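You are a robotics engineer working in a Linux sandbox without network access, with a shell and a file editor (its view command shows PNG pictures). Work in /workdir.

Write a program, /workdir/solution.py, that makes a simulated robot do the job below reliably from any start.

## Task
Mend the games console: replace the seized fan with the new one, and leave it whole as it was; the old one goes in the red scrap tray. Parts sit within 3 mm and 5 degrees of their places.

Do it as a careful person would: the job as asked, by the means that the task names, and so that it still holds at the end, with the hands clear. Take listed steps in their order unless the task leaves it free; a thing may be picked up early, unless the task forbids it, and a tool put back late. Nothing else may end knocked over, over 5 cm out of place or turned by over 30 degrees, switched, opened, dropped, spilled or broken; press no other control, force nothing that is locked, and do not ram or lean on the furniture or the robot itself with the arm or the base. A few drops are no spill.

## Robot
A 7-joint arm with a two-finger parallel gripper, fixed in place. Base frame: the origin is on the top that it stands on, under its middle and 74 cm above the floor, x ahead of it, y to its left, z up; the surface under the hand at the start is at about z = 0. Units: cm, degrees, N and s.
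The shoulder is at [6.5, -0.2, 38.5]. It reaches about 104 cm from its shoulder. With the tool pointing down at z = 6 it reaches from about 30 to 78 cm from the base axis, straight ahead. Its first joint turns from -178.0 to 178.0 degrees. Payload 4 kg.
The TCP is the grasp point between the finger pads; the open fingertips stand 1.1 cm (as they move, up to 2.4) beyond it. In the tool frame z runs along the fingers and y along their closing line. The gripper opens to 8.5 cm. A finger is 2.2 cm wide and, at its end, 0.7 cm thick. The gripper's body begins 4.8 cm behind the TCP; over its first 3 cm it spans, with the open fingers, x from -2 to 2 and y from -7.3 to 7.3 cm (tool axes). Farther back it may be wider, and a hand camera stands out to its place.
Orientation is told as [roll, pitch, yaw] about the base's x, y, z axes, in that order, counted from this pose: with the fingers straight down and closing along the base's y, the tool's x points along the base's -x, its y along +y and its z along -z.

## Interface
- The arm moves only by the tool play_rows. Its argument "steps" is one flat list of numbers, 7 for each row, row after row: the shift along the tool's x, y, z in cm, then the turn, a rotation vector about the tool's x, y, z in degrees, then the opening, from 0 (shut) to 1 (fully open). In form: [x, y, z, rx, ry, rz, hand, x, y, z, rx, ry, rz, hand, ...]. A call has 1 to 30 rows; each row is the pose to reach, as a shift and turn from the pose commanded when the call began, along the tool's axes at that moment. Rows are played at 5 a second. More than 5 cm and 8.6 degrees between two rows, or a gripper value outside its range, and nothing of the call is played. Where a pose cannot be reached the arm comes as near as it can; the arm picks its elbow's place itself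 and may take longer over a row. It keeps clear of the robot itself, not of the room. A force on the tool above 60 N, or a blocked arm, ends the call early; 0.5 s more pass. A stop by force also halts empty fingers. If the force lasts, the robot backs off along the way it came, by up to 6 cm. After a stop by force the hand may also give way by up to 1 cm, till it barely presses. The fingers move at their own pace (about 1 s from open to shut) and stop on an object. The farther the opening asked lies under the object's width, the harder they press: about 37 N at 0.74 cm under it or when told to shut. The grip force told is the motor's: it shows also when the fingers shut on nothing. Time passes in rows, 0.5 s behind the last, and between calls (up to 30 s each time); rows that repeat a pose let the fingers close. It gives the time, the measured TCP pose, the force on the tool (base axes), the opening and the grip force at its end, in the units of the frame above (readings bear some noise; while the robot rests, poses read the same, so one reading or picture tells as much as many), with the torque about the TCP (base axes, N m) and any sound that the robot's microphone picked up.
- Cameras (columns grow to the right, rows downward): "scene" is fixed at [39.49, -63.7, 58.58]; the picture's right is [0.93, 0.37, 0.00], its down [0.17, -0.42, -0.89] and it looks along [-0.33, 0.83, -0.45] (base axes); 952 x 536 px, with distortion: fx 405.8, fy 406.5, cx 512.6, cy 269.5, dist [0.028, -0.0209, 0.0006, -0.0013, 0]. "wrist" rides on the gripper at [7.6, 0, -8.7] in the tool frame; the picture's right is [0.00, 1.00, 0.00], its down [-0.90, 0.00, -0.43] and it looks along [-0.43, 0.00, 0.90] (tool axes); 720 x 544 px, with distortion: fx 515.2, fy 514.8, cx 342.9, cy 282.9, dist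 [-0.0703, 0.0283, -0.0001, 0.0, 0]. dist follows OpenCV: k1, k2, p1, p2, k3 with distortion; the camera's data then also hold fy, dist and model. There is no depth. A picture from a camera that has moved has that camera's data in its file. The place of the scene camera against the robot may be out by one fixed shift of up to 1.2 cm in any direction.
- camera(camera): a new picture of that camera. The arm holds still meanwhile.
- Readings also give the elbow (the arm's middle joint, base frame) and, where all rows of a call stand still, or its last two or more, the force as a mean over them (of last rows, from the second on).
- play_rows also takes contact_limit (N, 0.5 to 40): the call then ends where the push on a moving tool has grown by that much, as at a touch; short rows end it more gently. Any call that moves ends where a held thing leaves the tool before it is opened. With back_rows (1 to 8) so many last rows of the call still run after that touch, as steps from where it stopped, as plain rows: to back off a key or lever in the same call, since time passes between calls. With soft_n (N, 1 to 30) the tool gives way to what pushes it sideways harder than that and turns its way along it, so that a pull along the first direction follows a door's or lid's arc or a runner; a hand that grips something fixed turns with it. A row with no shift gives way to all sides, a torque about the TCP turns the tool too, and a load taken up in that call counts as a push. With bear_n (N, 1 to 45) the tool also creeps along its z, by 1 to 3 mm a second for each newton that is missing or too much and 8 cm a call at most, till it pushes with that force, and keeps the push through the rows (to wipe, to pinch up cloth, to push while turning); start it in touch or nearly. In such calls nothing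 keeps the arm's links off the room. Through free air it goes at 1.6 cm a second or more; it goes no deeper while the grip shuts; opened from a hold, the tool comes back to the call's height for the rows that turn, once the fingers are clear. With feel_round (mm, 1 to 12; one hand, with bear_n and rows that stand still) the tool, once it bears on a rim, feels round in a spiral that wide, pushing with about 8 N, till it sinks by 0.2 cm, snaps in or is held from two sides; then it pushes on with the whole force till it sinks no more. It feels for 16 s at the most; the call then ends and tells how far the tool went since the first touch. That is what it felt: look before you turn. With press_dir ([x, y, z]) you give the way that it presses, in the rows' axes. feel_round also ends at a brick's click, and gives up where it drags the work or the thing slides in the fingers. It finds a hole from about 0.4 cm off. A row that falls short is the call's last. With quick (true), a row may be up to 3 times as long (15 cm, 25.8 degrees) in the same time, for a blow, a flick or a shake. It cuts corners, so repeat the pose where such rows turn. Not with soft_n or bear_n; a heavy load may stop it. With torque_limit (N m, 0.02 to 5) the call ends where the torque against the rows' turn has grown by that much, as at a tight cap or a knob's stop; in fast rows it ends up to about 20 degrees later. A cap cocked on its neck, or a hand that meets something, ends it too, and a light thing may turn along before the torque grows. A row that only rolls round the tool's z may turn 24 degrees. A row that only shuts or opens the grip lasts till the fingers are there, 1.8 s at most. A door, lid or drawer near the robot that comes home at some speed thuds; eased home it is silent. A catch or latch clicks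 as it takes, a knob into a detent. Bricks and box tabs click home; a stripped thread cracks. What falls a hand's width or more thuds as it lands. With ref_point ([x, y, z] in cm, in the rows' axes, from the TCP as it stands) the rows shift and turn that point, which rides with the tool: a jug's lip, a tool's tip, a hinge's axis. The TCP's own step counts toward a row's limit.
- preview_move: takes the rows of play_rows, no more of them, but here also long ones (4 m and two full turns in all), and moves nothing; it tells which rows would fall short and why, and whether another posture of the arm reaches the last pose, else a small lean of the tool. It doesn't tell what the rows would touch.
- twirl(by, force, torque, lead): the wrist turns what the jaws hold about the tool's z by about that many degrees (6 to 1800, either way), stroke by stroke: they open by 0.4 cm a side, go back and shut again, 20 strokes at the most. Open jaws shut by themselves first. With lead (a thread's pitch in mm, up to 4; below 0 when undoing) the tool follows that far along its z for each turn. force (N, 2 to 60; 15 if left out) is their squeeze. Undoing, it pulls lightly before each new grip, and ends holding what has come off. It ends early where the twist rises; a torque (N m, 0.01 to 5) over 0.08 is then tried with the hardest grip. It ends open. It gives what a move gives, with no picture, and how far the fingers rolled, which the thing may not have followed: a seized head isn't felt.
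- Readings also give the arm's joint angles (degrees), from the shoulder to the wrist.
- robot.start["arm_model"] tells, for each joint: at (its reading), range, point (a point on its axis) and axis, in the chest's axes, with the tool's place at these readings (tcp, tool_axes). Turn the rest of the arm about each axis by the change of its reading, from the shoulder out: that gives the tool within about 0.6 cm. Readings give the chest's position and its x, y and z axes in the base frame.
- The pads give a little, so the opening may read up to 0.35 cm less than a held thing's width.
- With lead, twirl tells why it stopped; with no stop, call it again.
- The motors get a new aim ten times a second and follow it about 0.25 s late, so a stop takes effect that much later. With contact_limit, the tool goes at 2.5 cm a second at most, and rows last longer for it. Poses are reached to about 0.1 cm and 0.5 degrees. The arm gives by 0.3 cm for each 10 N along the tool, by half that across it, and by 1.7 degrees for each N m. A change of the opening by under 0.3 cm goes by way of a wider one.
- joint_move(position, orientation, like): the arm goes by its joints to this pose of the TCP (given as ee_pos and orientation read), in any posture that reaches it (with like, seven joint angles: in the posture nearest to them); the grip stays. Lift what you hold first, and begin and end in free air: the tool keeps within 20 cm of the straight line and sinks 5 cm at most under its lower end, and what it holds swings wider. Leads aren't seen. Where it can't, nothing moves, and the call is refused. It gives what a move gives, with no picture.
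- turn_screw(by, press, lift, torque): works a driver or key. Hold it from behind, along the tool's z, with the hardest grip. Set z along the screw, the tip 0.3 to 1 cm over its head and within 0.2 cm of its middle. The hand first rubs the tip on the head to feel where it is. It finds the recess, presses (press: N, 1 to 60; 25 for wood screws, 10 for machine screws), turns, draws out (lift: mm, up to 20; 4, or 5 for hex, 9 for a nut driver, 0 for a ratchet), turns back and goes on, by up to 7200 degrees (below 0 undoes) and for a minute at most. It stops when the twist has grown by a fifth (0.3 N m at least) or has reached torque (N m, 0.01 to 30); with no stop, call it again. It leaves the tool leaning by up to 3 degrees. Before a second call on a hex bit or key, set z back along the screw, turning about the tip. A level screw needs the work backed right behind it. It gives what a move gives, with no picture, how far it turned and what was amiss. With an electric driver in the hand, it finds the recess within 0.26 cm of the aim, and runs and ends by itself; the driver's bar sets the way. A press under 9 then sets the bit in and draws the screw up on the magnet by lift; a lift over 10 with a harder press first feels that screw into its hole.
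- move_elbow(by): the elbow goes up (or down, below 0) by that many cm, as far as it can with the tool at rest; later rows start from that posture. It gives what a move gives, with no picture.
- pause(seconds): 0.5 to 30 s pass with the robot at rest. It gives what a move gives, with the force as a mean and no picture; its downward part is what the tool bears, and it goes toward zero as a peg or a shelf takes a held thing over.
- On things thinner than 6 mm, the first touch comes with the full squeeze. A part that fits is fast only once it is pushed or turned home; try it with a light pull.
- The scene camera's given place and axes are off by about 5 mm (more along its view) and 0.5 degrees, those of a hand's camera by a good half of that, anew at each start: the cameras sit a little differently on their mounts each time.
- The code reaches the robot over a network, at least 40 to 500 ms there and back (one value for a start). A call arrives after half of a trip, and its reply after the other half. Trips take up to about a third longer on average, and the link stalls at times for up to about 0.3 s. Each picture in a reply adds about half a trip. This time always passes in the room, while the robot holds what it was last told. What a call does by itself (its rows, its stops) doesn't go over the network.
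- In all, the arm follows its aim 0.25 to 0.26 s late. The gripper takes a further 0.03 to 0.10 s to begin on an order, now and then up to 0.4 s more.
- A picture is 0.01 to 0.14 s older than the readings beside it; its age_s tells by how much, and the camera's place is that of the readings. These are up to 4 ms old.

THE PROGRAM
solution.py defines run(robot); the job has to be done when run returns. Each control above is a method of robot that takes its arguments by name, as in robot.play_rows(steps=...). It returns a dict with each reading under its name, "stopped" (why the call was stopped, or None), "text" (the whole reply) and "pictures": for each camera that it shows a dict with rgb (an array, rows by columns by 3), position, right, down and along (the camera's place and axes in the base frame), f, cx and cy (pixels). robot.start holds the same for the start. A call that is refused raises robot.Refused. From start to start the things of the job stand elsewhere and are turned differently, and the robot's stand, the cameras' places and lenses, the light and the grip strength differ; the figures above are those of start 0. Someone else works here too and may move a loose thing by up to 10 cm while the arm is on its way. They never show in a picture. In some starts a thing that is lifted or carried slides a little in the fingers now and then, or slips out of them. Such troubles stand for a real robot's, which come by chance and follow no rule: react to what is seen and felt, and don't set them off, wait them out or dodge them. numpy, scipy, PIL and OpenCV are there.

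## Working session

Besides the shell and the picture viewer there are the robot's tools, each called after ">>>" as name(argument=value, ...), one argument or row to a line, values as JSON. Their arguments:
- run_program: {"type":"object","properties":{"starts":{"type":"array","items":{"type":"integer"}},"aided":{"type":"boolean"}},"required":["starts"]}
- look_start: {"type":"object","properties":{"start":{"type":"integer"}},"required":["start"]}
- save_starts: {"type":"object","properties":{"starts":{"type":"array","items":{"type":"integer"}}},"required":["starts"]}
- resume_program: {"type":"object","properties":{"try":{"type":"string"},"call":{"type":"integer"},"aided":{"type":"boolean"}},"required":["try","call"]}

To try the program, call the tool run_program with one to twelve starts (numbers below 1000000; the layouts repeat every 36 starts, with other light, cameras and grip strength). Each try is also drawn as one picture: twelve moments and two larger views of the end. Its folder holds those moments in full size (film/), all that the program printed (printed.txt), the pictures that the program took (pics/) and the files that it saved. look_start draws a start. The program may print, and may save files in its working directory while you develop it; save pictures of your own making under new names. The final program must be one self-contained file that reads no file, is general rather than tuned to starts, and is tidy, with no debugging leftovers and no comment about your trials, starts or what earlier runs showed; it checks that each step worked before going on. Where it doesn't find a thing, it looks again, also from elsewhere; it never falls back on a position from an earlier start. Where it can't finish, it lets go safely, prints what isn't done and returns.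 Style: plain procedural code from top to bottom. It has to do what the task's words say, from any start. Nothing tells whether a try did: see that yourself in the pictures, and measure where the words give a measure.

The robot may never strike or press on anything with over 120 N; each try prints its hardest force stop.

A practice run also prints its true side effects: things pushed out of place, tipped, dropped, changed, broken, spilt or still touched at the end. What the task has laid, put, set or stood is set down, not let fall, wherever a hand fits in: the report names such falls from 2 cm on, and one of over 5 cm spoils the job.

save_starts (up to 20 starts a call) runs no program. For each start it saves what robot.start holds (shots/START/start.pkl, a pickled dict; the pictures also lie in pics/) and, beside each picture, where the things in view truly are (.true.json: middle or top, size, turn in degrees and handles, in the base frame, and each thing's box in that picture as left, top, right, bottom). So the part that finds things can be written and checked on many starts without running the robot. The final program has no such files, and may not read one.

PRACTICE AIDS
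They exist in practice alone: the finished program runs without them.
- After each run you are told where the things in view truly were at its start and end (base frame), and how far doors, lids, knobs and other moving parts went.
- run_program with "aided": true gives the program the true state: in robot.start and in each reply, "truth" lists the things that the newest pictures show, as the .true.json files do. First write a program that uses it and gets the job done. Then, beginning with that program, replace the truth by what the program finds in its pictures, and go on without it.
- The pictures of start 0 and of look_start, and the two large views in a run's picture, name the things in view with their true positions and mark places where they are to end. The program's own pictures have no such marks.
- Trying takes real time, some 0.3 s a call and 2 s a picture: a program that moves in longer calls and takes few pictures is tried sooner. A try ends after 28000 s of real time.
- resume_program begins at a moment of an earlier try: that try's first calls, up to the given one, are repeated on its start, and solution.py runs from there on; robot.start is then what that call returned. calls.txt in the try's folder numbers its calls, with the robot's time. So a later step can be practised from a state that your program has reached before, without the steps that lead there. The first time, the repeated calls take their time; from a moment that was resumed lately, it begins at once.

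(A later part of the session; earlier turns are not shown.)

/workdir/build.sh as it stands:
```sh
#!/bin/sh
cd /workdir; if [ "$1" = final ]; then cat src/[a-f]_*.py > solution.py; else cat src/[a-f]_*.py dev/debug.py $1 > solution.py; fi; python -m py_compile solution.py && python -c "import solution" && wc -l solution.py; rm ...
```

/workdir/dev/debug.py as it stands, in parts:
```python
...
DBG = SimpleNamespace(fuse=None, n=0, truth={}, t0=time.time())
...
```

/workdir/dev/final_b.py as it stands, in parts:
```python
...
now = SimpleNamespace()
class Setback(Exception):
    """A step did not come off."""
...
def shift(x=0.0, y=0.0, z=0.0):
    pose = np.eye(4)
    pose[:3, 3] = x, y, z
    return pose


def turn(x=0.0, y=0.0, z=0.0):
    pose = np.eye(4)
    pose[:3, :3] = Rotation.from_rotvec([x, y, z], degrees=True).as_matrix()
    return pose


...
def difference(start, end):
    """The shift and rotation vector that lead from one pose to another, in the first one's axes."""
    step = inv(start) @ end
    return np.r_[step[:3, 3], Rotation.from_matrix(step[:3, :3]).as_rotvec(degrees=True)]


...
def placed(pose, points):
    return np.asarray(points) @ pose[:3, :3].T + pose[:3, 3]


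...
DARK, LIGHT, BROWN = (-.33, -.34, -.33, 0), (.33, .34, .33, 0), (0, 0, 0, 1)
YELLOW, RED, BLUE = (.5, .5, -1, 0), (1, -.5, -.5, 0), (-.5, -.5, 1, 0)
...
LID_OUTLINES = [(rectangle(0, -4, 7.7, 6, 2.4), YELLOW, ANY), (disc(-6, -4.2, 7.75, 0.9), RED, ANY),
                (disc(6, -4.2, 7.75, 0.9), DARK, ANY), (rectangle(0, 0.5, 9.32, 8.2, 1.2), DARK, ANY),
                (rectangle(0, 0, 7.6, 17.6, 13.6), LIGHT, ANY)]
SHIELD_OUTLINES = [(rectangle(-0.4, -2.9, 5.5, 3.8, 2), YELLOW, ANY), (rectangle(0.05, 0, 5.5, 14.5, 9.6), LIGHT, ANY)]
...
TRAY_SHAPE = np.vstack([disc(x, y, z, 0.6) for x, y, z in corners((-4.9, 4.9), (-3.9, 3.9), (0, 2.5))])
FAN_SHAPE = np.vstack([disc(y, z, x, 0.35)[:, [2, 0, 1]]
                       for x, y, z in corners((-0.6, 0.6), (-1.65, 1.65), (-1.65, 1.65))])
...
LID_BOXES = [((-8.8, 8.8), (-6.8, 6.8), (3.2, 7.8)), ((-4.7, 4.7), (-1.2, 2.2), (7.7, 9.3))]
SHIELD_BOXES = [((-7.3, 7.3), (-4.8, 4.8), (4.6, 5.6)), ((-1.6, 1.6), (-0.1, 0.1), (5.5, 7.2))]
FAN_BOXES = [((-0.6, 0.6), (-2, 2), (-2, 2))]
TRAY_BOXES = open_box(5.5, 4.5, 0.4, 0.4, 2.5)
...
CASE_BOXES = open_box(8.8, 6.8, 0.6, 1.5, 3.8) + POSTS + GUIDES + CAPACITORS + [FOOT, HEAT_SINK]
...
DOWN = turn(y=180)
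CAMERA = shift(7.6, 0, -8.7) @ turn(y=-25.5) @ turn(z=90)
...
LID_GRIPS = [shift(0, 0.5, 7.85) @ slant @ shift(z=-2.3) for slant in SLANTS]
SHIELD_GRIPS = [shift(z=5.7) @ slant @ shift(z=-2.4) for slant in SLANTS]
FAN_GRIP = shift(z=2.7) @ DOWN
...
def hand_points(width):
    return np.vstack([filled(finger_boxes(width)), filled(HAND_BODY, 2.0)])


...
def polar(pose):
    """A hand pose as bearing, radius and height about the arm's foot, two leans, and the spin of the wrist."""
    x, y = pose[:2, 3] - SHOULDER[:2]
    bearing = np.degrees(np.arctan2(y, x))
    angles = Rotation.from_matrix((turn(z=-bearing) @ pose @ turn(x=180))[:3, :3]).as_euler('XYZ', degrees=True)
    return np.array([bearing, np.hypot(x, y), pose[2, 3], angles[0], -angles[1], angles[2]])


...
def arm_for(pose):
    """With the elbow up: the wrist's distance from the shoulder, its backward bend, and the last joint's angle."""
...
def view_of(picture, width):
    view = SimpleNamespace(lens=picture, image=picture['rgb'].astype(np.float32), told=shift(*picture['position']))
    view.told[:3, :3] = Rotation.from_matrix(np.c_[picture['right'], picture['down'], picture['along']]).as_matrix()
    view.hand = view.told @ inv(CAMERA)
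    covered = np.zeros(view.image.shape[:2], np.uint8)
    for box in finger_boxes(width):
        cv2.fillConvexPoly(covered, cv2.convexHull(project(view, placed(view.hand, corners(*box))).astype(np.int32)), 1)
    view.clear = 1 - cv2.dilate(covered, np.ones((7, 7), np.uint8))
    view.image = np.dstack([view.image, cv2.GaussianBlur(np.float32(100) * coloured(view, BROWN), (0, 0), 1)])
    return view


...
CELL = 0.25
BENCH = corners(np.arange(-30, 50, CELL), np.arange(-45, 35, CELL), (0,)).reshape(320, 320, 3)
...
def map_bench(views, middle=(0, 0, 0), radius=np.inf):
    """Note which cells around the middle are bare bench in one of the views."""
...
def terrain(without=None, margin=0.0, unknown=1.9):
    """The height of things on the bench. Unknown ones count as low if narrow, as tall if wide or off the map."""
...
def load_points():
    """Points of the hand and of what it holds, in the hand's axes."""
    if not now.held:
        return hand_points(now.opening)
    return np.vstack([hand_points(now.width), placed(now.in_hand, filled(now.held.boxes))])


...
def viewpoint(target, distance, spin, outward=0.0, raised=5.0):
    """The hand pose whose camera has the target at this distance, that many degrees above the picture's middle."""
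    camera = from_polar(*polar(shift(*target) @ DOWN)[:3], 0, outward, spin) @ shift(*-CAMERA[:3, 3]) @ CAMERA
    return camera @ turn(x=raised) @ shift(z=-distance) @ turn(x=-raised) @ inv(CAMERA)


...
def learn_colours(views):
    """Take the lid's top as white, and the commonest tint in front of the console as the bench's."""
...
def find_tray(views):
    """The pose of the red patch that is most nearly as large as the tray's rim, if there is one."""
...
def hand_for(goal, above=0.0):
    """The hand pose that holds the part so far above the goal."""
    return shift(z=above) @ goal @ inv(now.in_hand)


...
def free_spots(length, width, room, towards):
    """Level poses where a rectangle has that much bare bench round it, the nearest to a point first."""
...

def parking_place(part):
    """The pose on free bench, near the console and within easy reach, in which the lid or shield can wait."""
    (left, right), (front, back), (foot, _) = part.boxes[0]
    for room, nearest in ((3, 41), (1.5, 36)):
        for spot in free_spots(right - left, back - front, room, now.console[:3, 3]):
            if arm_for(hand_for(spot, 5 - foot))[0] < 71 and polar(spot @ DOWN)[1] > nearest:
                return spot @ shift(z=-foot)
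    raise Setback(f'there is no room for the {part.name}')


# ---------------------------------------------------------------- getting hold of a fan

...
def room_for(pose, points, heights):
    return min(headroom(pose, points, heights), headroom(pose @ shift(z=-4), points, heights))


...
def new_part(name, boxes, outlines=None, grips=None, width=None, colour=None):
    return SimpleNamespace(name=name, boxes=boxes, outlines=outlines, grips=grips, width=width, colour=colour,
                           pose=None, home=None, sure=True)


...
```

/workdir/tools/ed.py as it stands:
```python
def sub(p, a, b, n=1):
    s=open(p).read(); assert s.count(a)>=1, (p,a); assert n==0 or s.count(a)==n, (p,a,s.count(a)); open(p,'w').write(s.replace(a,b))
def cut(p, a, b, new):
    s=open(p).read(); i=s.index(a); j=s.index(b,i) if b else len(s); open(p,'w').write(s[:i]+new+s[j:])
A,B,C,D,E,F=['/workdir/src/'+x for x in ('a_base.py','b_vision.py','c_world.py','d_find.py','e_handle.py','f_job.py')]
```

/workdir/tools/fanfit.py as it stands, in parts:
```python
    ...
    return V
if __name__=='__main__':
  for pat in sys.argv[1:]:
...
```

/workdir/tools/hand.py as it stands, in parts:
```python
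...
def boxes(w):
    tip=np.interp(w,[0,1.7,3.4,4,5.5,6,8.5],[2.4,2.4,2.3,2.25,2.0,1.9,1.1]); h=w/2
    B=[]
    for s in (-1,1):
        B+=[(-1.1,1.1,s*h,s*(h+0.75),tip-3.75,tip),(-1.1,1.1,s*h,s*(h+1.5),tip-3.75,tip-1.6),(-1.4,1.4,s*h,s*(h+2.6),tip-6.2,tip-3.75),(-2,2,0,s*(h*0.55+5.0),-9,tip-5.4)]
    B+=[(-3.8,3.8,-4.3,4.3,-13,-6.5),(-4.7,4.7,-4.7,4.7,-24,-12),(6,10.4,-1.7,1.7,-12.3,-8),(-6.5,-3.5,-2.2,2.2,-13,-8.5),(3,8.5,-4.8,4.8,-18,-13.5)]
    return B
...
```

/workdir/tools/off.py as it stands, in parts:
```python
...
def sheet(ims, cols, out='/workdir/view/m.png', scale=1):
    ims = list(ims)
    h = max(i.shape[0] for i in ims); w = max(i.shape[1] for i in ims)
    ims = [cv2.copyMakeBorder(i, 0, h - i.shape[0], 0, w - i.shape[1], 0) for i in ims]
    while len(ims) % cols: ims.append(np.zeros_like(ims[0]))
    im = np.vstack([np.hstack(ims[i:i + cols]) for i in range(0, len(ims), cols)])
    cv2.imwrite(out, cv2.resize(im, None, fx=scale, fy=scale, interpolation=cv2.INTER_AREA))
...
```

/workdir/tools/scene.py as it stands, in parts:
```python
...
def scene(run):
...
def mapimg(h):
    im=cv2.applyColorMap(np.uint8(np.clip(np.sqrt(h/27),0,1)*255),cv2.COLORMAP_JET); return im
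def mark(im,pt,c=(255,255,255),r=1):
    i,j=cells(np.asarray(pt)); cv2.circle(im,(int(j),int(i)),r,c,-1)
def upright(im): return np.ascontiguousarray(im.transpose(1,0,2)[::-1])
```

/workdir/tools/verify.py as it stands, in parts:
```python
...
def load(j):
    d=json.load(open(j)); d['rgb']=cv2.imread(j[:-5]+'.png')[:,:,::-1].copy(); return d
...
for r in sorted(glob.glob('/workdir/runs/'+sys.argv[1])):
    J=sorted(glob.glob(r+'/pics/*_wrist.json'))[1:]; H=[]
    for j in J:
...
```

```bash
cd /workdir && cp dev/final_b.py solution.py; r=runs/$(ls runs | tail -1); grep -n "MOVED" $r/log.txt; awk '/take shield/{f=1} f{print; if(++n>26) exit}' $r/log.txt | cut -c1-200
```

```text
77:The console MOVED leaflet ([55.5, 50.0, 13.3], -90.0, 173.0) -> ([57.9, 49.6, 13.3], -84.0, 177.9)
136:The console MOVED leaflet ([57.9, 49.6, 13.3], -84.0, 262.4) -> ([57.9, 50.0, 13.3], -84.0, 267.4)
[166.5] take shield -> ('grip', array([  0.33,   0.  ,   8.22, 180.  ,  -8.  , 180.  ]), array([-0.03,  0.03, -0.04, -0.17, -0.3 ,  0.  ]), 0.2)
       171.6 play_ [46.3, 35.28, 21.11] [0.0, 7.5, -89.9] F [0.7, -0.2, -0.8] w 0.2 J [ 22  42 -26  89  15  48  39]  
       173.0 move_ [46.31, 35.28, 21.03] [0.0, 7.4, -89.9] F [-1.1, -0.2, -0.3] w 0.2 J [ 26  41 -20  89  10  48  43]  out of reach, approached as far as the arm can: row 1
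The console MOVED leaflet ([55.5, 50.0, 13.3], -90.0, 173.0) -> ([57.9, 49.6, 13.3], -84.0, 177.9)
       177.9 play_ [54.33, 16.87, 6.26] [0.2, 7.6, -90.0] F [0.1, 0.4, 0.5] w 0.2 J [  4  55 -18  95  15  30  64]  
[177.9] check_hold -> True [35.92 26.88 -2.02  0.14 -0.21 -0.03] share 0.96 v25 slide [-0.04  0.1  -0.06 -0.09 -0.19  0.17]
       179.7 play_ [54.49, 16.74, 5.54] [0.1, 7.5, -90.0] F [-0.6, 0.1, -0.8] w 0.2 J [  4  56 -18  95  15  29  64]  
       181.2 play_ [54.55, 16.79, 4.46] [-0.2, 7.9, -90.1] F [-0.4, -0.6, -0.7] w 0.2 J [  4  57 -18  94  15  29  64]  
       183.2 play_ [54.55, 16.7, 3.73] [-0.1, 7.9, -90.0] F [-0.3, -0.3, 0.2] w 0.2 J [  4  58 -17  94  15  28  64] stopped in row 5: the force on the tool changed by as much as was asked; the command
       184.9 play_ [54.5, 16.76, 3.74] [-0.1, 7.9, -90.0] F [-0.4, -0.7, 0.0] w 1.79 J [  4  58 -17  94  15  28  64]  
       186.5 play_ [54.59, 16.21, 7.67] [0.0, 7.9, -90.0] F [0.2, 0.7, -0.5] w 1.79 J [  2  54 -19  95  14  32  64]  
[186.5] set_down -> [36.  27.  -4.6  0.   0.  -0. ]
       191.5 play_ [34.97, 42.24, 9.55] [-0.7, 1.4, -89.9] F [-0.2, -0.2, -0.8] w 5.58 J [ 46  51 -14  93  15  37  23]  
       193.2 play_ [27.28, 46.88, 10.19] [0.0, 0.1, -89.5] F [-0.1, -0.3, 1.0] w 5.58 J [ 58  50 -12  92  14  39  13]  
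       194.3 play_ [27.25, 46.91, 10.1] [-0.2, 0.2, -90.0] F [-0.2, 0.0, 1.1] w 5.58 J [ 58  50 -12  92  14  39  13]  
       196.5 play_ [27.08, 46.71, 6.92] [0.2, -0.2, -89.5] F [0.0, 0.5, -0.5] w 5.58 J [ 59  54 -11  92  15  35  12]  
       198.0 play_ [27.24, 46.92, 6.1] [0.2, -0.3, -90.0] F [0.3, 0.4, -0.5] w 5.58 J [ 59  55 -10  92  15  35  12]  
       200.0 play_ [27.32, 46.91, 6.11] [-0.2, 0.0, -90.1] F [1.3, -0.3, -0.5] w 4.02 J [ 59  55 -11  92  15  35  12]  
[200.0] take seized fan -> ('grip', array([  0. ,   0. ,   2.7, 180. ,   0. , 180. ]), array([ 0.05,  0.05, -0.01,  0.2 ,  0.  ,  0.29]), 4.02)
       203.2 play_ [36.37, 34.12, 8.46] [-0.2, 0.0, -90.0] F [-0.4, 0.0, 0.1] w 4.02 J [ 40  48 -12 104  19  30  26]  
[203.2] confirm tray -> [  19.36    8.95   -0.11    0.54    0.07 -179.93] share 0.86 v26
       205.1 play_ [36.48, 34.17, 7.61] [-0.1, 0.1, -90.6] F [0.8, 0.2, -0.2] w 4.02 J [ 40  49 -12 104  19  28  25]  
[205.1] check_hold -> True [19.15  9.08  4.74  0.33 -1.41 -0.23] share 0.90 v27 slide [ 0.17  0.11 -0.17  0.44  1.51  0.56]
       206.8 play_ [36.29, 34.25, 7.27] [-0.3, 1.3, -90.5] F [0.1, -0.3, -0.4] w 4.02 J [ 40  49 -12 105  19  27  25]  
       208.3 play_ [36.52, 34.31, 5.83] [-0.7, 1.5, -90.5] F [0.7, -0.4, -1.3] w 4.02 J [ 39  51 -12 105  19  25  26]  
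       210.3 play_ [36.4, 34.13, 5.14] [-0.7, 1.5, -90.5] F [0.6, -0.4, -0.2] w 4.02 J [ 39  52 -12 105  19  24  25] stopped in row 5: the force on the tool changed by as much as was asked; the comman
       212.0 play_ [36.47, 34.22, 5.13] [-0.7, 1.5, -90.6] F [0.0, 0.3, 0.2] w 5.57 J [ 39  52 -12 105  19  24  25]  
```

```bash
cd /workdir && cat tools/scene.py | head -60; python - <<'E'
import json,glob
for s in (24,0):
  for f in glob.glob(f'/workdir/shots/{s}/pics/*.true.json'):
    d=json.load(open(f)); d=d if isinstance(d,list) else d.get('things',d)
    for t in d:
        if t['name'] in('leaflet','arcade stick case'): print(s,t)
E
ls runs/041_start1032 | head -80 | tr '\n' ' '
```

```text
exec(open('/workdir/tools/off.py').read())
def scene(run):
    global case, tray, lid, shield, old_fan, new_fan
    V=runviews(run)
    case, tray = new_part('case', CASE_BOXES), new_part('tray', TRAY_BOXES, [(TRAY_SHAPE, RED, 99)])
    lid = new_part('lid', LID_BOXES, LID_OUTLINES, LID_GRIPS, 3.4)
    shield = new_part('shield', SHIELD_BOXES, SHIELD_OUTLINES, SHIELD_GRIPS, 0.2)
    old_fan = new_part('seized fan', FAN_BOXES, [(FAN_SHAPE, BROWN, 99)], [FAN_GRIP], 4.0, BROWN)
    new_fan = new_part('new fan', FAN_BOXES, [(FAN_SHAPE, BLUE, 99)], [FAN_GRIP], 4.0, BLUE)
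    vars(now).update(opening=8.5, held=None, failed_grips=[], taken=np.ones((320, 320), np.uint8), parts=[case, lid, shield, old_fan, new_fan, tray])
    S=[v for v in V if v.d['tag'].startswith('survey')][:4]
    learn_colours(S); map_bench(S); case.pose=now.console; tray.pose=find_tray(S)
    return V
def mapimg(h):
    im=cv2.applyColorMap(np.uint8(np.clip(np.sqrt(h/27),0,1)*255),cv2.COLORMAP_JET); return im
def mark(im,pt,c=(255,255,255),r=1):
    i,j=cells(np.asarray(pt)); cv2.circle(im,(int(j),int(i)),r,c,-1)
def upright(im): return np.ascontiguousarray(im.transpose(1,0,2)[::-1])
24 {'name': 'leaflet', 'centre': [59.2, -14.0, 13.3], 'size': [42.0, 19.3, 26.5], 'yaw': -90.0, 'tilt': 0, 'foot_top_z': [0.0, 26.5], 'box': [-38, 166, 236, 575]}
24 {'name': 'leaflet', 'centre': [55.5, 50.0, 13.3], 'size': [42.0, 19.3, 26.5], 'yaw': -90.0, 'tilt': 0, 'foot_top_z': [0.0, 26.5], 'box': [463, 123, 724, 505]}
24 {'name': 'leaflet', 'centre': [59.2, -14.0, 13.3], 'size': [42.0, 19.3, 26.5], 'yaw': -90.0, 'tilt': 0, 'foot_top_z': [0.0, 26.5], 'box': [750, 275, 1027, 541]}
24 {'name': 'leaflet', 'centre': [55.5, 50.0, 13.3], 'size': [42.0, 19.3, 26.5], 'yaw': -90.0, 'tilt': 0, 'foot_top_z': [0.0, 26.5], 'box': [549, 179, 725, 360]}
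0 {'name': 'leaflet', 'centre': [46.9, 70.8, 13.3], 'size': [42.0, 19.3, 26.5], 'yaw': -83.0, 'tilt': 0, 'foot_top_z': [0.0, 26.5], 'box': [307, 387, 724, 576]}
0 {'name': 'leaflet', 'centre': [46.9, 70.8, 13.3], 'size': [42.0, 19.3, 26.5], 'yaw': -83.0, 'tilt': 0, 'foot_top_z': [0.0, 26.5], 'box': [651, 163, 737, 293]}
calls.txt film film.png log.txt pics printed.txt solution.py v001.pkl v002.pkl v003.pkl v004.pkl v005.pkl v006.pkl v007.pkl v008.pkl v009.pkl v010.pkl v011.pkl v012.pkl v013.pkl v014.pkl v015.pkl v016.pkl v017.pkl v018.pkl v019.pkl v020.pkl v021.pkl v022.pkl v023.pkl v024.pkl v025.pkl v026.pkl v027.pkl v028.pkl v029.pkl v030.pkl v031.pkl v032.pkl v033.pkl v034.pkl v035.pkl v036.pkl v037.pkl v038.pkl v039.pkl v040.pkl v041.pkl v042.pkl v043.pkl v044.pkl v045.pkl 
```

```bash
cd /workdir && cat > tools/leaf.py <<'E'
exec(open('/workdir/tools/scene.py').read())
import os
# start: console x, y, yaw; leaflet x, y, yaw
TRUE={1012:(22.3,58,-90,50.3,55.3,-89),1013:(22.3,63,-90,50.9,75.2,-84),1014:(27.3,63,-90,52.7,57.1,-91),1015:(27.3,68,-90,54.2,74.7,-93),
1016:(27.3,68,-90,49.4,77.7,-95),1017:(22.3,63,-90,49.5,53.6,-96),1018:(22.3,63,-90,42.6,76.4,-89),1019:(22.3,68,-90,48.1,60.3,-88),
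1020:(27.3,68,-90,56.8,69.6,-85),1021:(73,-27.3,180,76.2,-52.8,-178),1022:(27.3,63,-90,51.8,75,-73),1023:(27.3,63,-90,57.6,67.2,-85),
1024:(27.3,63,-90,58.3,68,-94),1025:(70.9,32.3,-135,101.7,19.9,-137),1026:(63.9,25.2,-135,82.1,-.7,-136),1027:(70.9,32.3,-135,85.9,5.7,-144),
1028:(22.3,68,-90,49.6,61.1,-89),1029:(70.9,32.3,-135,90.8,7.8,-135),1030:(22.3,63,-90,50,51.5,-83),1031:(27.3,58,-90,52.9,71,-81),
1032:(27.3,53,-90,55.5,50,-90),1033:(27.3,58,-90,54.9,70,-88),1034:(27.3,68,-90,56.7,71.8,-91),1035:(22.3,68,-90,50.4,60.2,-85)}
def load(j):
    d=json.load(open(j)); d['rgb']=cv2.imread(j[:-5]+'.png')[:,:,::-1].copy(); return d
def prep(s):
    global case,tray,lid,shield,old_fan,new_fan
    t=TRUE[s]; now.console=shift(*t[:2])@turn(z=t[2]); leaf=shift(*t[3:5])@turn(z=t[5])
    case, tray = new_part('case', CASE_BOXES), new_part('tray', TRAY_BOXES, [(TRAY_SHAPE, RED, 99)])
    lid = new_part('lid', LID_BOXES, LID_OUTLINES, LID_GRIPS, 3.4); shield = new_part('shield', SHIELD_BOXES, SHIELD_OUTLINES, SHIELD_GRIPS, 0.2)
    old_fan = new_part('seized fan', FAN_BOXES, [(FAN_SHAPE, BROWN, 99)], [FAN_GRIP], 4.0, BROWN); new_fan = new_part('new fan', FAN_BOXES, [(FAN_SHAPE, BLUE, 99)], [FAN_GRIP], 4.0, BLUE)
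    vars(now).update(opening=8.5, held=None, failed_grips=[], taken=np.ones((320, 320), np.uint8), parts=[case, lid, shield, old_fan, new_fan, tray], white=np.float32([200,200,200]))
    cache=f'/workdir/view/map{s}.pkl'
    if os.path.exists(cache): now.taken,tray.pose=pickle.load(open(cache,'rb'))
    else:
        r=sorted(glob.glob(f'/workdir/runs/03[238]_start{s}'))[0]; J=sorted(glob.glob(r+'/pics/*_wrist.json'))[1:12]; S=[]
        for x,y in ((0,8),(24,8),(24,-20),(0,-20)):
            want=(viewpoint(placed(now.console,(x,y,0)),48,0,25.5,0)@CAMERA)[:3,3]
            S.append(view_of(load(min(J,key=lambda j:norm(np.array(json.load(open(j))['position'])-want))),8.5))
        learn_colours(S); map_bench(S); tray.pose=find_tray(S); pickle.dump((now.taken,tray.pose),open(cache,'wb'))
    case.pose=now.console
    p=placed(inv(leaf)@now.console,BENCH); d=p[...,1]+9.65
    true=np.where((abs(p[...,0])<21)&(d>0)&(d<19.3),np.where(d<13.5,d*26.5/13.5,1),0)
    return true
if __name__=='__main__':
    ims=[]
    for s in TRUE:
        true=prep(s); h=terrain(margin=1.25); im=mapimg(h); im[(true-h>1.2)]=(255,255,255)
        cv2.drawContours(im,cv2.findContours(np.uint8(true>1.1),cv2.RETR_EXTERNAL,cv2.CHAIN_APPROX_NONE)[0],-1,(0,0,0),1)
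        mark(im,(6,0,0),(255,0,255),5)
        im=upright(im); cv2.putText(im,'%d %.0f'%(s,(true-h).max()),(5,310),0,0.8,(255,255,255),2); ims.append(im)
    sheet(ims,6,scale=0.75)
E
timeout 550 python tools/leaf.py
```

```text
(no output)
```

View /workdir/view/m.png

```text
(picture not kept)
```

```bash
cd /workdir && cmp solution.py dev/final_b.py && cat src/[a-f]_*.py | cmp - solution.py && grep -n "def terrain" -A 20 src/c_world.py
```

```text
36:def terrain(without=None, margin=0.0, unknown=1.9):
37-    """The height of things on the bench. Unknown ones count as low if narrow, as tall if wide or off the map."""
38-    heights, known = np.zeros((320, 320), np.float32), np.zeros_like(now.taken)
39-    for part in now.parts:
40-        for box in part.boxes if part.pose is not None and part is not now.held else ():
41-            points = placed(part.pose, corners(*box))
42-            if part is without:
43-                known |= cv2.dilate(footprint(points), round_patch(0.5))
44-            else:
45-                known |= footprint(points)
46-                heights = np.maximum(heights, footprint(points) * np.float32(points[:, 2].max()))
47-    regions = cv2.connectedComponents(1 - now.taken)[1]
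48-    open_bench = regions == np.bincount(regions[regions > 0], minlength=2)[1:].argmax() + 1
49-    wide = cv2.morphologyEx(~open_bench & (1 - known), cv2.MORPH_OPEN, round_patch(5))
50-    rising = np.minimum(2 * CELL * cv2.distanceTransform(wide, cv2.DIST_L2, 3), 27)
51-    rising[[0, -1]] = rising[:, [0, -1]] = 27
52-    narrow = np.float32(unknown) * (now.taken > known)
53-    return cv2.dilate(np.maximum.reduce([heights, rising, narrow]), round_patch(margin))
54-
55-
56-def load_points():
```

```bash
cd /workdir && python - <<'E'
exec(open('/workdir/tools/ed.py').read())
sub(C,'''    """The height of things on the bench. Unknown ones count as low if narrow, as tall if wide or off the map."""
''','''    """The height of things on the bench. Unknown ones count as low if narrow, as tall if wide or off the map.

    A wide thing slopes up from its rim. Behind the console it may be a leaning card, whose ends are sheer.
    """
''')
sub(C,'''    rising = np.minimum(2 * CELL * cv2.distanceTransform(wide, cv2.DIST_L2, 3), 27)
''','''    depth = np.cumsum(wide * (BENCH[..., 1] > 7.5), axis=1, dtype=np.float32)
    depth = wide * cv2.dilate(depth, np.ones((int(12 / CELL), 1), np.uint8))
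    rising = np.minimum(2 * CELL * np.maximum(depth, cv2.distanceTransform(wide, cv2.DIST_L2, 3)), 27)
''')
E
timeout 550 python tools/leaf.py
cat > tools/park.py <<'E'
__name__='x'
exec(open('/workdir/tools/leaf.py').read())
for s in TRUE:
    true=prep(s); out=[]
    for part in (lid,shield):
        now.held,now.in_hand,now.width=part,inv(part.grips[0]),part.width; part.pose=now.console
        try: g=parking_place(part); part.pose=g; out+=[(inv(now.console)@g)[:2,3].round(),round(polar(g@DOWN)[1])]
        except Setback as e: out.append(e)
    print(s,*out)
E
timeout 300 python tools/park.py
```

```text
1012 [ -4. -19.] 62 [ 16. -23.] 43
1013 [  0. -17.] 63 [ 20. -15.] 43
1014 [ -4. -19.] 67 [ 16. -21.] 47
1015 [  0. -19.] 68 [ 20. -21.] 48
1016 [  0. -19.] 68 [ 20. -15.] 48
1017 [  0. -19.] 63 [ 20. -17.] 43
1018 [-10. -19.] 73 [ 10. -21.] 53
1019 [  0. -19.] 68 [ 20. -19.] 48
1020 [  0. -19.] 68 [ 20. -21.] 48
1021 [  0. -19.] 68 [ 20. -23.] 47
1022 [-12. -17.] 75 [ 16. -15.] 47
1023 [  0. -19.] 63 [ 20. -21.] 43
1024 [  0. -17.] 63 [ 20. -17.] 43
1025 [ -4. -17.] 73 [ 16. -15.] 53
1026 [ -0. -17.] 59 [-0. 15.] 70
1027 [  0. -19.] 69 [ 20. -15.] 49
1028 [ -6. -19.] 74 [ 14. -21.] 54
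1029 [  0. -19.] 69 [ 20. -15.] 49
1030 [  0. -17.] 63 [ 20. -15.] 43
1031 [  0. -17.] 58 [20. 23.] 58
1032 [ 12. -19.] 41 [-14. -17.] 67
1033 [ -2. -19.] 60 [20. 23.] 58
1034 [  0. -19.] 68 [ 20. -15.] 48
1035 [  0. -19.] 68 [ 20. -23.] 48
```

View /workdir/view/m.png

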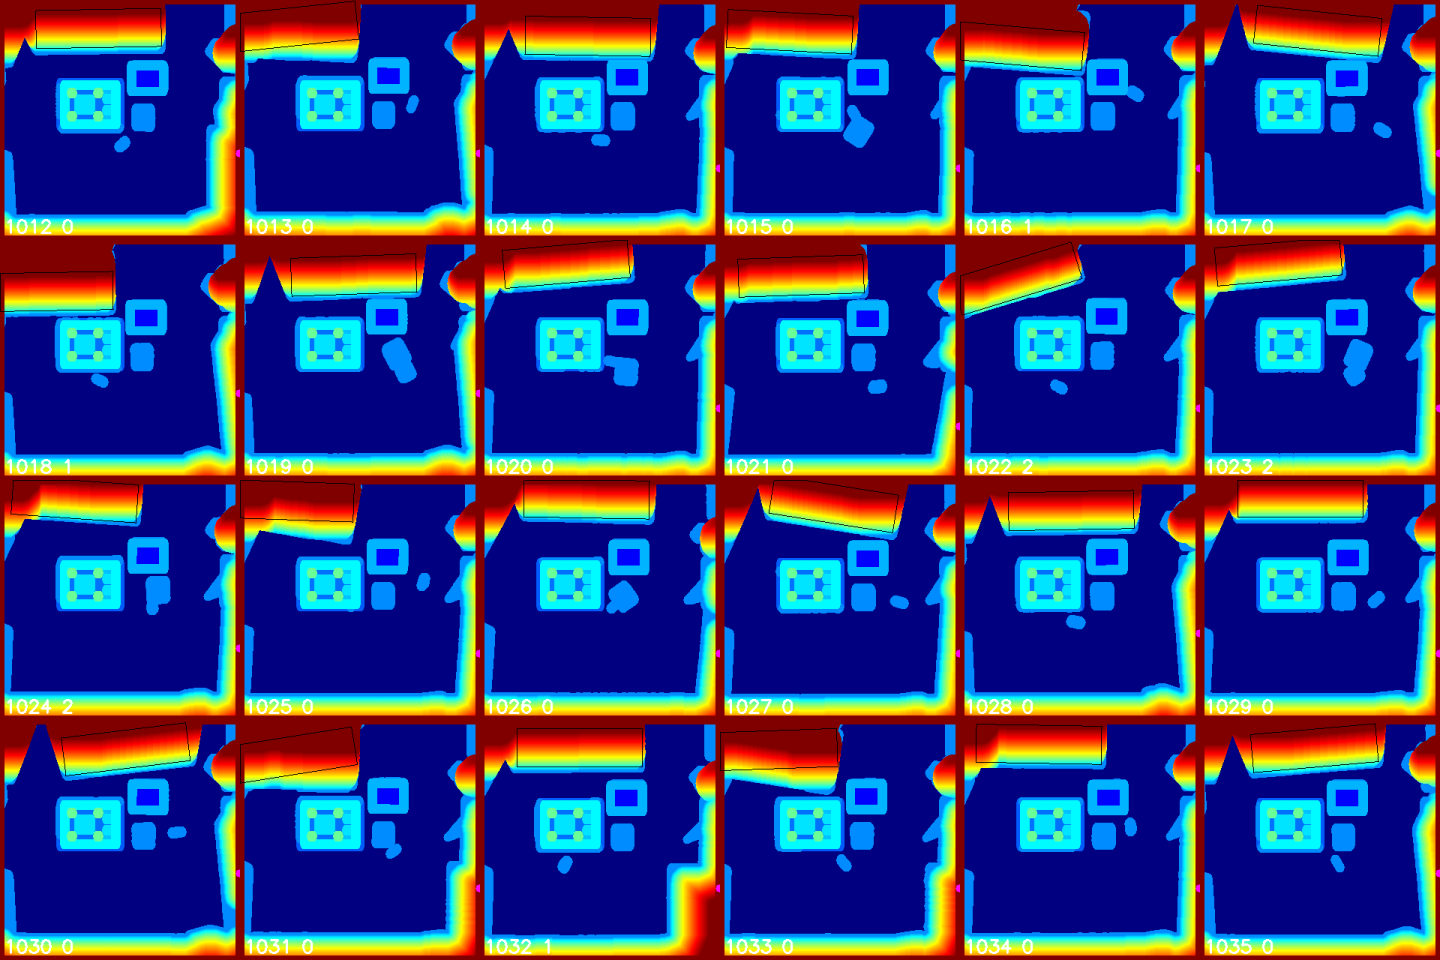

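```bash
cd /workdir && python - <<'E'
exec(open('/workdir/tools/ed.py').read())
def where(t): return [f for f in (A,B,C,D,E,F) if t in open(f).read()][0]
p=where('def parking_place(')
cut(p,'def parking_place(',"    raise Setback(f'there is no room for the {part.name}')",'''def parking_place(part):
    """The pose on free bench in which the lid or shield can wait: in easy reach, and best before the console."""
    (left, right), (front, back), (foot, _) = part.boxes[0]
    points, heights = hand_points(now.width), terrain(margin=1.25)
    for room, nearest, rearmost in ((3, 41, 5), (1.5, 39, 5), (3, 41, np.inf), (1.5, 36, np.inf)):
        for spot in free_spots(right - left, back - front, room, now.console[:3, 3]):
            handy = arm_for(hand_for(spot, 5 - foot))[0] < 71 and polar(spot @ DOWN)[1] > nearest
            if handy and difference(now.console, spot)[1] < rearmost:
                if room_for(hand_for(spot, -foot), points, heights) > 0:
                    return spot @ shift(z=-foot)
''')
E
timeout 300 python tools/park.py | paste - - -
cat >> dev/leaf.py <<'E'

_play = play
DBG.gap = (99, 0)
CARD = np.array([(x, -9.65 + 13.5 * s, 26.5 * s) for x in np.arange(-21, 21.1, 0.7) for s in np.linspace(0, 1, 42)])
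def play(path, **options):
    from scipy.spatial import cKDTree
    cards = [placed(shift(*c[:2]) @ turn(z=yaw), CARD) for (name, _), (c, yaw, _) in DBG.leaf.items() if name == 'leaflet']
    if cards and path:
        tree, pts = cKDTree(np.vstack(cards)), load_points()[::2]
        d = min(tree.query(placed(pose, pts), distance_upper_bound=8)[0].min() for pose in path[::2] + path[-1:])
        f = sys._getframe(1); names = []
        while f and f.f_code.co_name != 'persist': names.append(f.f_code.co_name); f = f.f_back
        DBG.gap = min(DBG.gap, (round(float(d), 1), DBG.clock, '<'.join(n for n in names if n != 'g')))
    return _play(path, **options)
_run3 = run
def run(robot):
    _run3(robot); print('least gap to a leaflet', DBG.gap)
E
./build.sh dev/leaf.py
```

```text
1012 [ -4. -19.] 62 [ 16. -23.] 43	1013 [  0. -17.] 63 [ 20. -15.] 43	1014 [ -4. -19.] 67 [ 16. -21.] 47
1015 [  0. -19.] 68 [ 20. -21.] 48	1016 [  0. -19.] 68 [ 20. -15.] 48	1017 [  0. -19.] 63 [ 20. -17.] 43
1018 [-10. -19.] 73 [ 10. -21.] 53	1019 [  0. -19.] 68 [ 20. -19.] 48	1020 [  0. -19.] 68 [ 20. -21.] 48
1021 [  0. -19.] 68 [ 20. -23.] 47	1022 [-12. -17.] 75 [ 16. -15.] 47	1023 [  0. -19.] 63 [ 20. -21.] 43
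1024 [  0. -17.] 63 [ 20. -17.] 43	1025 [ -4. -17.] 73 [ 16. -15.] 53	1026 [ -0. -17.] 59 [ 18. -15.] 42
1027 [  0. -19.] 69 [ 20. -15.] 49	1028 [ -6. -19.] 74 [ 14. -21.] 54	1029 [  0. -19.] 69 [ 20. -15.] 49
1030 [  0. -17.] 63 [ 20. -15.] 43	1031 [  0. -17.] 58 [ 18. -17.] 40	1032 [ 12. -19.] 41 [-14. -17.] 67
1033 [ -2. -19.] 60 [ 16. -21.] 42	1034 [  0. -19.] 68 [ 20. -15.] 48	1035 [  0. -19.] 68 [ 20. -23.] 48
1276 solution.py
```

>>> run_program(
  starts=[1032,1031,1033,1026,1018,1016,1019,1014],
  aided=true,
)

```text
start 1032: the program ran to its end; ended at 324 s after 170 calls; force stops 0; side effects: none; picture: runs/042_start1032/film.png
truly, at the start (base frame, cm): new fan middle [14.3, 54.2, 2.0], turned -119.0 degrees; console lid middle [27.3, 53.0, 6.3], turned -90.0 degrees; red scrap tray top [36.3, 34.0, 0.4], turned -90.0 degrees; leaflet middle [55.5, 50.0, 13.3], turned -90.0 degrees; red scrap tray middle [36.3, 34.0, 1.3], turned -90.0 degrees; memory card middle [40.3, 6.5, 3.3], turned -90.0 degrees; fan holder middle [23.3, 35.5, 0.9], turned -90.0 degrees
truly, at the end (base frame, cm): console lid middle [27.3, 53.0, 6.3], turned -90.0 degrees; seized fan middle [36.4, 34.2, 2.4], turned -90.0 degrees; red scrap tray top [36.3, 34.0, 0.4], turned -90.0 degrees; fan holder middle [23.3, 35.5, 0.9], turned -90.0 degrees; red scrap tray middle [36.3, 34.0, 1.3], turned -90.0 degrees; leaflet middle [55.5, 50.0, 13.3], turned -90.0 degrees
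The console is mended and closed; the seized fan is in the tray. | real 218 s, 45 views
least gap to a leaflet (1.6, 183.2, 'move<set_down<put_aside<park')

start 1031: the program ran to its end; ended at 240 s after 142 calls; force stops 0; side effects: none; picture: runs/042_start1031/film.png
truly, at the start (base frame, cm): new fan middle [17.9, 37.1, 2.0], turned 35.0 degrees; console lid middle [27.3, 58.0, 6.3], turned -90.0 degrees; memory card middle [40.3, 11.5, 3.3], turned -90.0 degrees; red scrap tray middle [36.3, 39.0, 1.3], turned -90.0 degrees; ball top middle [33.2, 11.5, 3.0], turned -90.0 degrees; dust washer middle [27.6, 11.5, 1.9], turned -90.0 degrees; fan holder middle [23.3, 40.5, 0.9], turned -90.0 degrees; peg holder middle [27.6, 11.5, 1.2], turned -90.0 degrees; shaft sleeve middle [22.0, 11.5, 2.1], turned -90.0 degrees
truly, at the end (base frame, cm): console lid middle [27.3, 58.0, 6.3], turned -90.0 degrees; seized fan middle [36.3, 39.3, 2.4], turned -90.0 degrees; red scrap tray top [36.3, 39.0, 0.4], turned -90.0 degrees; leaflet middle [48.6, 70.7, 13.3], turned -91.0 degrees; fan holder middle [23.3, 40.5, 0.9], turned -90.0 degrees; red scrap tray middle [36.3, 39.0, 1.3], turned -90.0 degrees
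The console is mended and closed; the seized fan is in the tray. | real 173 s, 40 views
least gap to a leaflet (5.5, 230.2, 'move<seat<insert<fit_lid')

start 1033: the program ran to its end; ended at 230 s after 164 calls; force stops 0; side effects: none; picture: runs/042_start1033/film.png
truly, at the start (base frame, cm): new fan middle [14.4, 46.4, 2.0], turned -51.0 degrees; console lid middle [27.3, 58.0, 6.3], turned -90.0 degrees; red scrap tray top [36.3, 39.0, 0.4], turned -90.0 degrees; red scrap tray middle [36.3, 39.0, 1.3], turned -90.0 degrees; memory card middle [40.3, 11.5, 3.3], turned -90.0 degrees; fan holder middle [23.3, 40.5, 0.9], turned -90.0 degrees; ball top middle [33.2, 11.5, 3.0], turned -90.0 degrees; dust washer middle [27.6, 11.5, 1.9], turned -90.0 degrees; peg holder middle [27.6, 11.5, 1.2], turned -90.0 degrees
truly, at the end (base frame, cm): console lid middle [27.3, 58.0, 6.3], turned -90.0 degrees; seized fan middle [36.5, 39.1, 2.4], turned -91.0 degrees; red scrap tray top [36.3, 39.0, 0.4], turned -90.0 degrees; fan holder middle [23.3, 40.5, 0.9], turned -90.0 degrees; leaflet middle [50.5, 70.0, 13.3], turned -98.0 degrees; red scrap tray middle [36.3, 39.0, 1.3], turned -90.0 degrees
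The console is mended and closed; the seized fan is in the tray. | real 203 s, 46 views
least gap to a leaflet (5.0, 221.6, 'move<seat<insert<fit_lid')

start 1026: the program ran to its end; ended at 184 s after 133 calls; force stops 0; side effects: none; picture: runs/042_start1026/film.png
truly, at the start (base frame, cm): new fan middle [48.7, 20.6, 2.4], turned -180.0 degrees; console lid middle [63.9, 25.2, 6.3], turned -135.0 degrees; red scrap tray top [56.8, 5.4, 0.4], turned -135.0 degrees; fan holder middle [48.6, 15.9, 0.9], turned -100.0 degrees; red scrap tray middle [56.8, 5.4, 1.3], turned -135.0 degrees; ball top middle [35.1, -11.8, 3.0], turned -135.0 degrees; peg holder middle [31.2, -7.9, 1.2], turned -135.0 degrees; leaflet middle [82.1, -0.7, 13.3], turned -136.0 degrees
truly, at the end (base frame, cm): console lid middle [63.9, 25.2, 6.3], turned -135.0 degrees; seized fan middle [57.0, 5.5, 2.4], turned -136.0 degrees; red scrap tray top [56.8, 5.4, 0.4], turned -135.0 degrees; fan holder middle [48.6, 15.9, 0.9], turned -100.0 degrees; red scrap tray middle [56.8, 5.4, 1.3], turned -135.0 degrees; leaflet middle [82.1, -0.7, 13.3], turned -136.0 degrees
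The console is mended and closed; the seized fan is in the tray. | real 146 s, 38 views
least gap to a leaflet (99, 0)

start 1018: the program ran to its end; ended at 292 s after 176 calls; force stops 0; side effects: none; picture: runs/042_start1018/film.png
truly, at the start (base frame, cm): new fan middle [10.6, 59.5, 2.0], turned 155.0 degrees; console lid middle [22.3, 63.0, 6.3], turned -90.0 degrees; red scrap tray top [31.3, 44.0, 0.4], turned -90.0 degrees; memory card middle [35.3, 16.5, 3.3], turned -90.0 degrees; red scrap tray middle [31.3, 44.0, 1.3], turned -90.0 degrees; ball top middle [28.2, 16.5, 3.0], turned -90.0 degrees; peg holder middle [22.6, 16.5, 1.2], turned -90.0 degrees; fan holder middle [18.3, 45.5, 0.9], turned -90.0 degrees
truly, at the end (base frame, cm): console lid middle [22.3, 63.0, 6.3], turned -90.0 degrees; seized fan middle [31.3, 44.2, 2.4], turned -90.0 degrees; red scrap tray top [31.3, 44.0, 0.4], turned -90.0 degrees; leaflet middle [42.6, 76.4, 13.3], turned -89.0 degrees; fan holder middle [18.3, 45.5, 0.9], turned -90.0 degrees; red scrap tray middle [31.3, 44.0, 1.3], turned -90.0 degrees
 shield slipped out of the fingers; The console is mended and closed; the seized fan is in the tray. | real 220 s, 51 views
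least gap to a leaflet (4.9, 281.7, 'move<seat<insert<fit_lid')

start 1016: the program ran to its end; ended at 201 s after 134 calls; force stops 0; side effects: none; picture: runs/042_start1016/film.png
truly, at the start (base frame, cm): new fan middle [30.9, 39.7, 2.0], turned 151.0 degrees; console lid middle [27.3, 68.0, 6.3], turned -90.0 degrees; red scrap tray top [36.3, 49.0, 0.4], turned -90.0 degrees
truly, at the end (base frame, cm): console lid middle [27.3, 68.0, 6.3], turned -90.0 degrees; seized fan middle [36.5, 49.2, 2.4], turned -91.0 degrees; red scrap tray top [36.3, 49.0, 0.4], turned -90.0 degrees; leaflet middle [49.4, 77.7, 13.3], turned -95.0 degrees; fan holder middle [23.3, 50.5, 0.9], turned -90.0 degrees; red scrap tray middle [36.3, 49.0, 1.3], turned -90.0 degrees
The console is mended and closed; the seized fan is in the tray. | real 174 s, 38 views
least gap to a leaflet (4.2, 109.2, 'travel<scrap')

start 1019: the program ran to its end; ended at 268 s after 159 calls; force stops 0; side effects: none; picture: runs/042_start1019/film.png
truly, at the start (base frame, cm): new fan middle [13.1, 42.8, 0.6], turned -43.0 degrees; console lid middle [22.3, 68.0, 6.3], turned -90.0 degrees; red scrap tray top [31.3, 49.0, 0.4], turned -90.0 degrees; fan holder middle [19.0, 45.8, 0.9], turned -62.0 degrees; red scrap tray middle [31.3, 49.0, 1.3], turned -90.0 degrees; shaft sleeve middle [17.0, 21.5, 2.1], turned -90.0 degrees; dust washer middle [22.6, 21.5, 1.9], turned -90.0 degrees; ball top middle [28.2, 21.5, 3.0], turned -90.0 degrees; peg holder middle [22.6, 21.5, 1.2], turned -90.0 degrees
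truly, at the end (base frame, cm): console lid middle [22.3, 68.0, 6.3], turned -90.0 degrees; seized fan middle [31.4, 49.2, 2.4], turned -91.0 degrees; red scrap tray top [31.3, 49.0, 0.4], turned -90.0 degrees; leaflet middle [48.1, 60.3, 13.3], turned -88.0 degrees; red scrap tray middle [31.3, 49.0, 1.3], turned -90.0 degrees; fan holder middle [19.0, 45.8, 0.9], turned -62.0 degrees
The console is mended and closed; the seized fan is in the tray. | real 218 s, 43 views
least gap to a leaflet (4.6, 171.4, 'set_fingers<let_go<set_down<scrap')

start 1014: the program ran to its end; ended at 283 s after 183 calls; force stops 0; side effects: none; picture: runs/042_start1014/film.png
truly, at the start (base frame, cm): new fan middle [15.4, 52.8, 2.0], turned 176.0 degrees; console lid middle [27.3, 63.0, 6.3], turned -90.0 degrees; red scrap tray top [36.3, 44.0, 0.4], turned -90.0 degrees; memory card middle [40.3, 16.5, 3.3], turned -90.0 degrees; ball top middle [33.2, 16.5, 3.0], turned -90.0 degrees; dust washer middle [27.6, 16.5, 1.9], turned -90.0 degrees; peg holder middle [27.6, 16.5, 1.2], turned -90.0 degrees; red scrap tray middle [36.3, 44.0, 1.3], turned -90.0 degrees; leaflet middle [59.2, -4.0, 13.3], turned -90.0 degrees; shaft sleeve middle [22.0, 16.5, 2.1], turned -90.0 degrees; leaflet middle [52.7, 57.1, 13.3], turned -91.0 degrees; arcade stick case middle [28.3, -4.0, 4.5], turned -90.0 degrees; fan holder middle [23.3, 45.5, 0.9], turned -90.0 degrees
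truly, at the end (base frame, cm): console lid middle [27.3, 63.0, 6.3], turned -90.0 degrees; seized fan middle [36.4, 44.3, 2.4], turned -90.0 degrees; red scrap tray top [36.3, 44.0, 0.4], turned -90.0 degrees; fan holder middle [23.3, 45.5, 0.9], turned -90.0 degrees; leaflet middle [52.7, 57.1, 13.3], turned -91.0 degrees; red scrap tray middle [36.3, 44.0, 1.3], turned -90.0 degrees
 shield slipped out of the fingers;  lid slipped out of the fingers; The console is mended and closed; the seized fan is in the tray. | real 235 s, 56 views
least gap to a leaflet (3.6, 132.2, 'move<set_down<scrap')
```

```bash
cd /workdir && cat > /tmp/k.py <<'E'
exec(open('/workdir/tools/off.py').read())
ims=[]
for r in ('033_start1013','038_start1025','038_start1031','038_start1033'):
    F=sorted(glob.glob(f'/workdir/runs/{r}/film/*.png'))
    for k in (1,8):
        im=cv2.resize(cv2.imread(F[k]),(360,203),interpolation=cv2.INTER_AREA); cv2.putText(im,r[-4:]+' '+F[k].split('_')[-1][:-4],(4,18),0,.6,(0,255,255),2); ims.append(im)
F=sorted(glob.glob('/workdir/runs/042_start1032/film/*.png'))
for k in (6,7,8,10):
    im=cv2.resize(cv2.imread(F[k]),(360,203),interpolation=cv2.INTER_AREA); cv2.putText(im,'new 1032 '+F[k].split('_')[-1][:-4],(4,18),0,.6,(0,255,255),2); ims.append(im)
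sheet(ims,4)
E
timeout 100 python /tmp/k.py; cp dev/final_b.py solution.py; grep -h "set_down\|examine_fan" runs/042_start1032/log.txt | cut -c1-150; awk '/take shield/{f=1} f{print; if(++n>5) exit}' runs/042_start1032/log.txt | cut -c1-130
```

```text
[ 80.6] examine_fan new fan -> (np.True_, '[ -1.21 -12.94   1.94  90.57  -0.12 -28.5 ] share 0.92 v14', ([14.3, 54.2, 2.0], -119.0, 0))
[107.4] set_down -> [  14.  -13.    2.    0.    0. -100.]
[122.1] examine_fan new fan -> (np.True_, '[ 13.92 -12.93   1.93 -89.51   0.28 -99.91] share 0.94 v19', ([14.4, 39.0, 2.0], 170.0, 0))
[153.6] set_down -> [ -2.  -19.   -3.2   0.    0.    0. ]
[188.7] set_down -> [36.  27.  -4.6  0.   0.   0. ]
[216.1] set_down -> [19.    9.    2.4   0.    0.    0.17]
[164.8] take shield -> ('grip', array([  0.33,   0.  ,   8.22, 180.  ,  -8.  , 180.  ]), array([-0.08,  0.06, -0.1 , -0.26, -0.01,
       170.1 play_ [45.13, 37.29, 22.02] [0.3, 7.2, -89.8] F [0.0, 0.1, -1.5] w 0.18 J [ 23  42 -30  88  19  50  34]  
       172.1 move_ [45.11, 37.31, 21.98] [0.3, 7.1, -89.8] F [0.4, 0.7, -0.6] w 0.18 J [36 39 -8 88  0 48 48]  out of reach, appro
       177.1 play_ [54.56, 16.78, 25.42] [0.3, 7.9, -89.7] F [0.5, -0.3, -2.3] w 0.18 J [ 9 35 -9 89 -3 55 76]  
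       179.7 play_ [54.32, 16.93, 6.18] [0.4, 8.2, -90.0] F [0.3, -0.3, -0.8] w 0.18 J [ 9 54 -9 96 -1 28 77]  
[179.7] check_hold -> True [35.8  26.85 -2.15  0.29  0.14 -0.11] share 0.96 v25 slide [-0.1   0.09 -0.13 -0.13  0.06  0.22]
```

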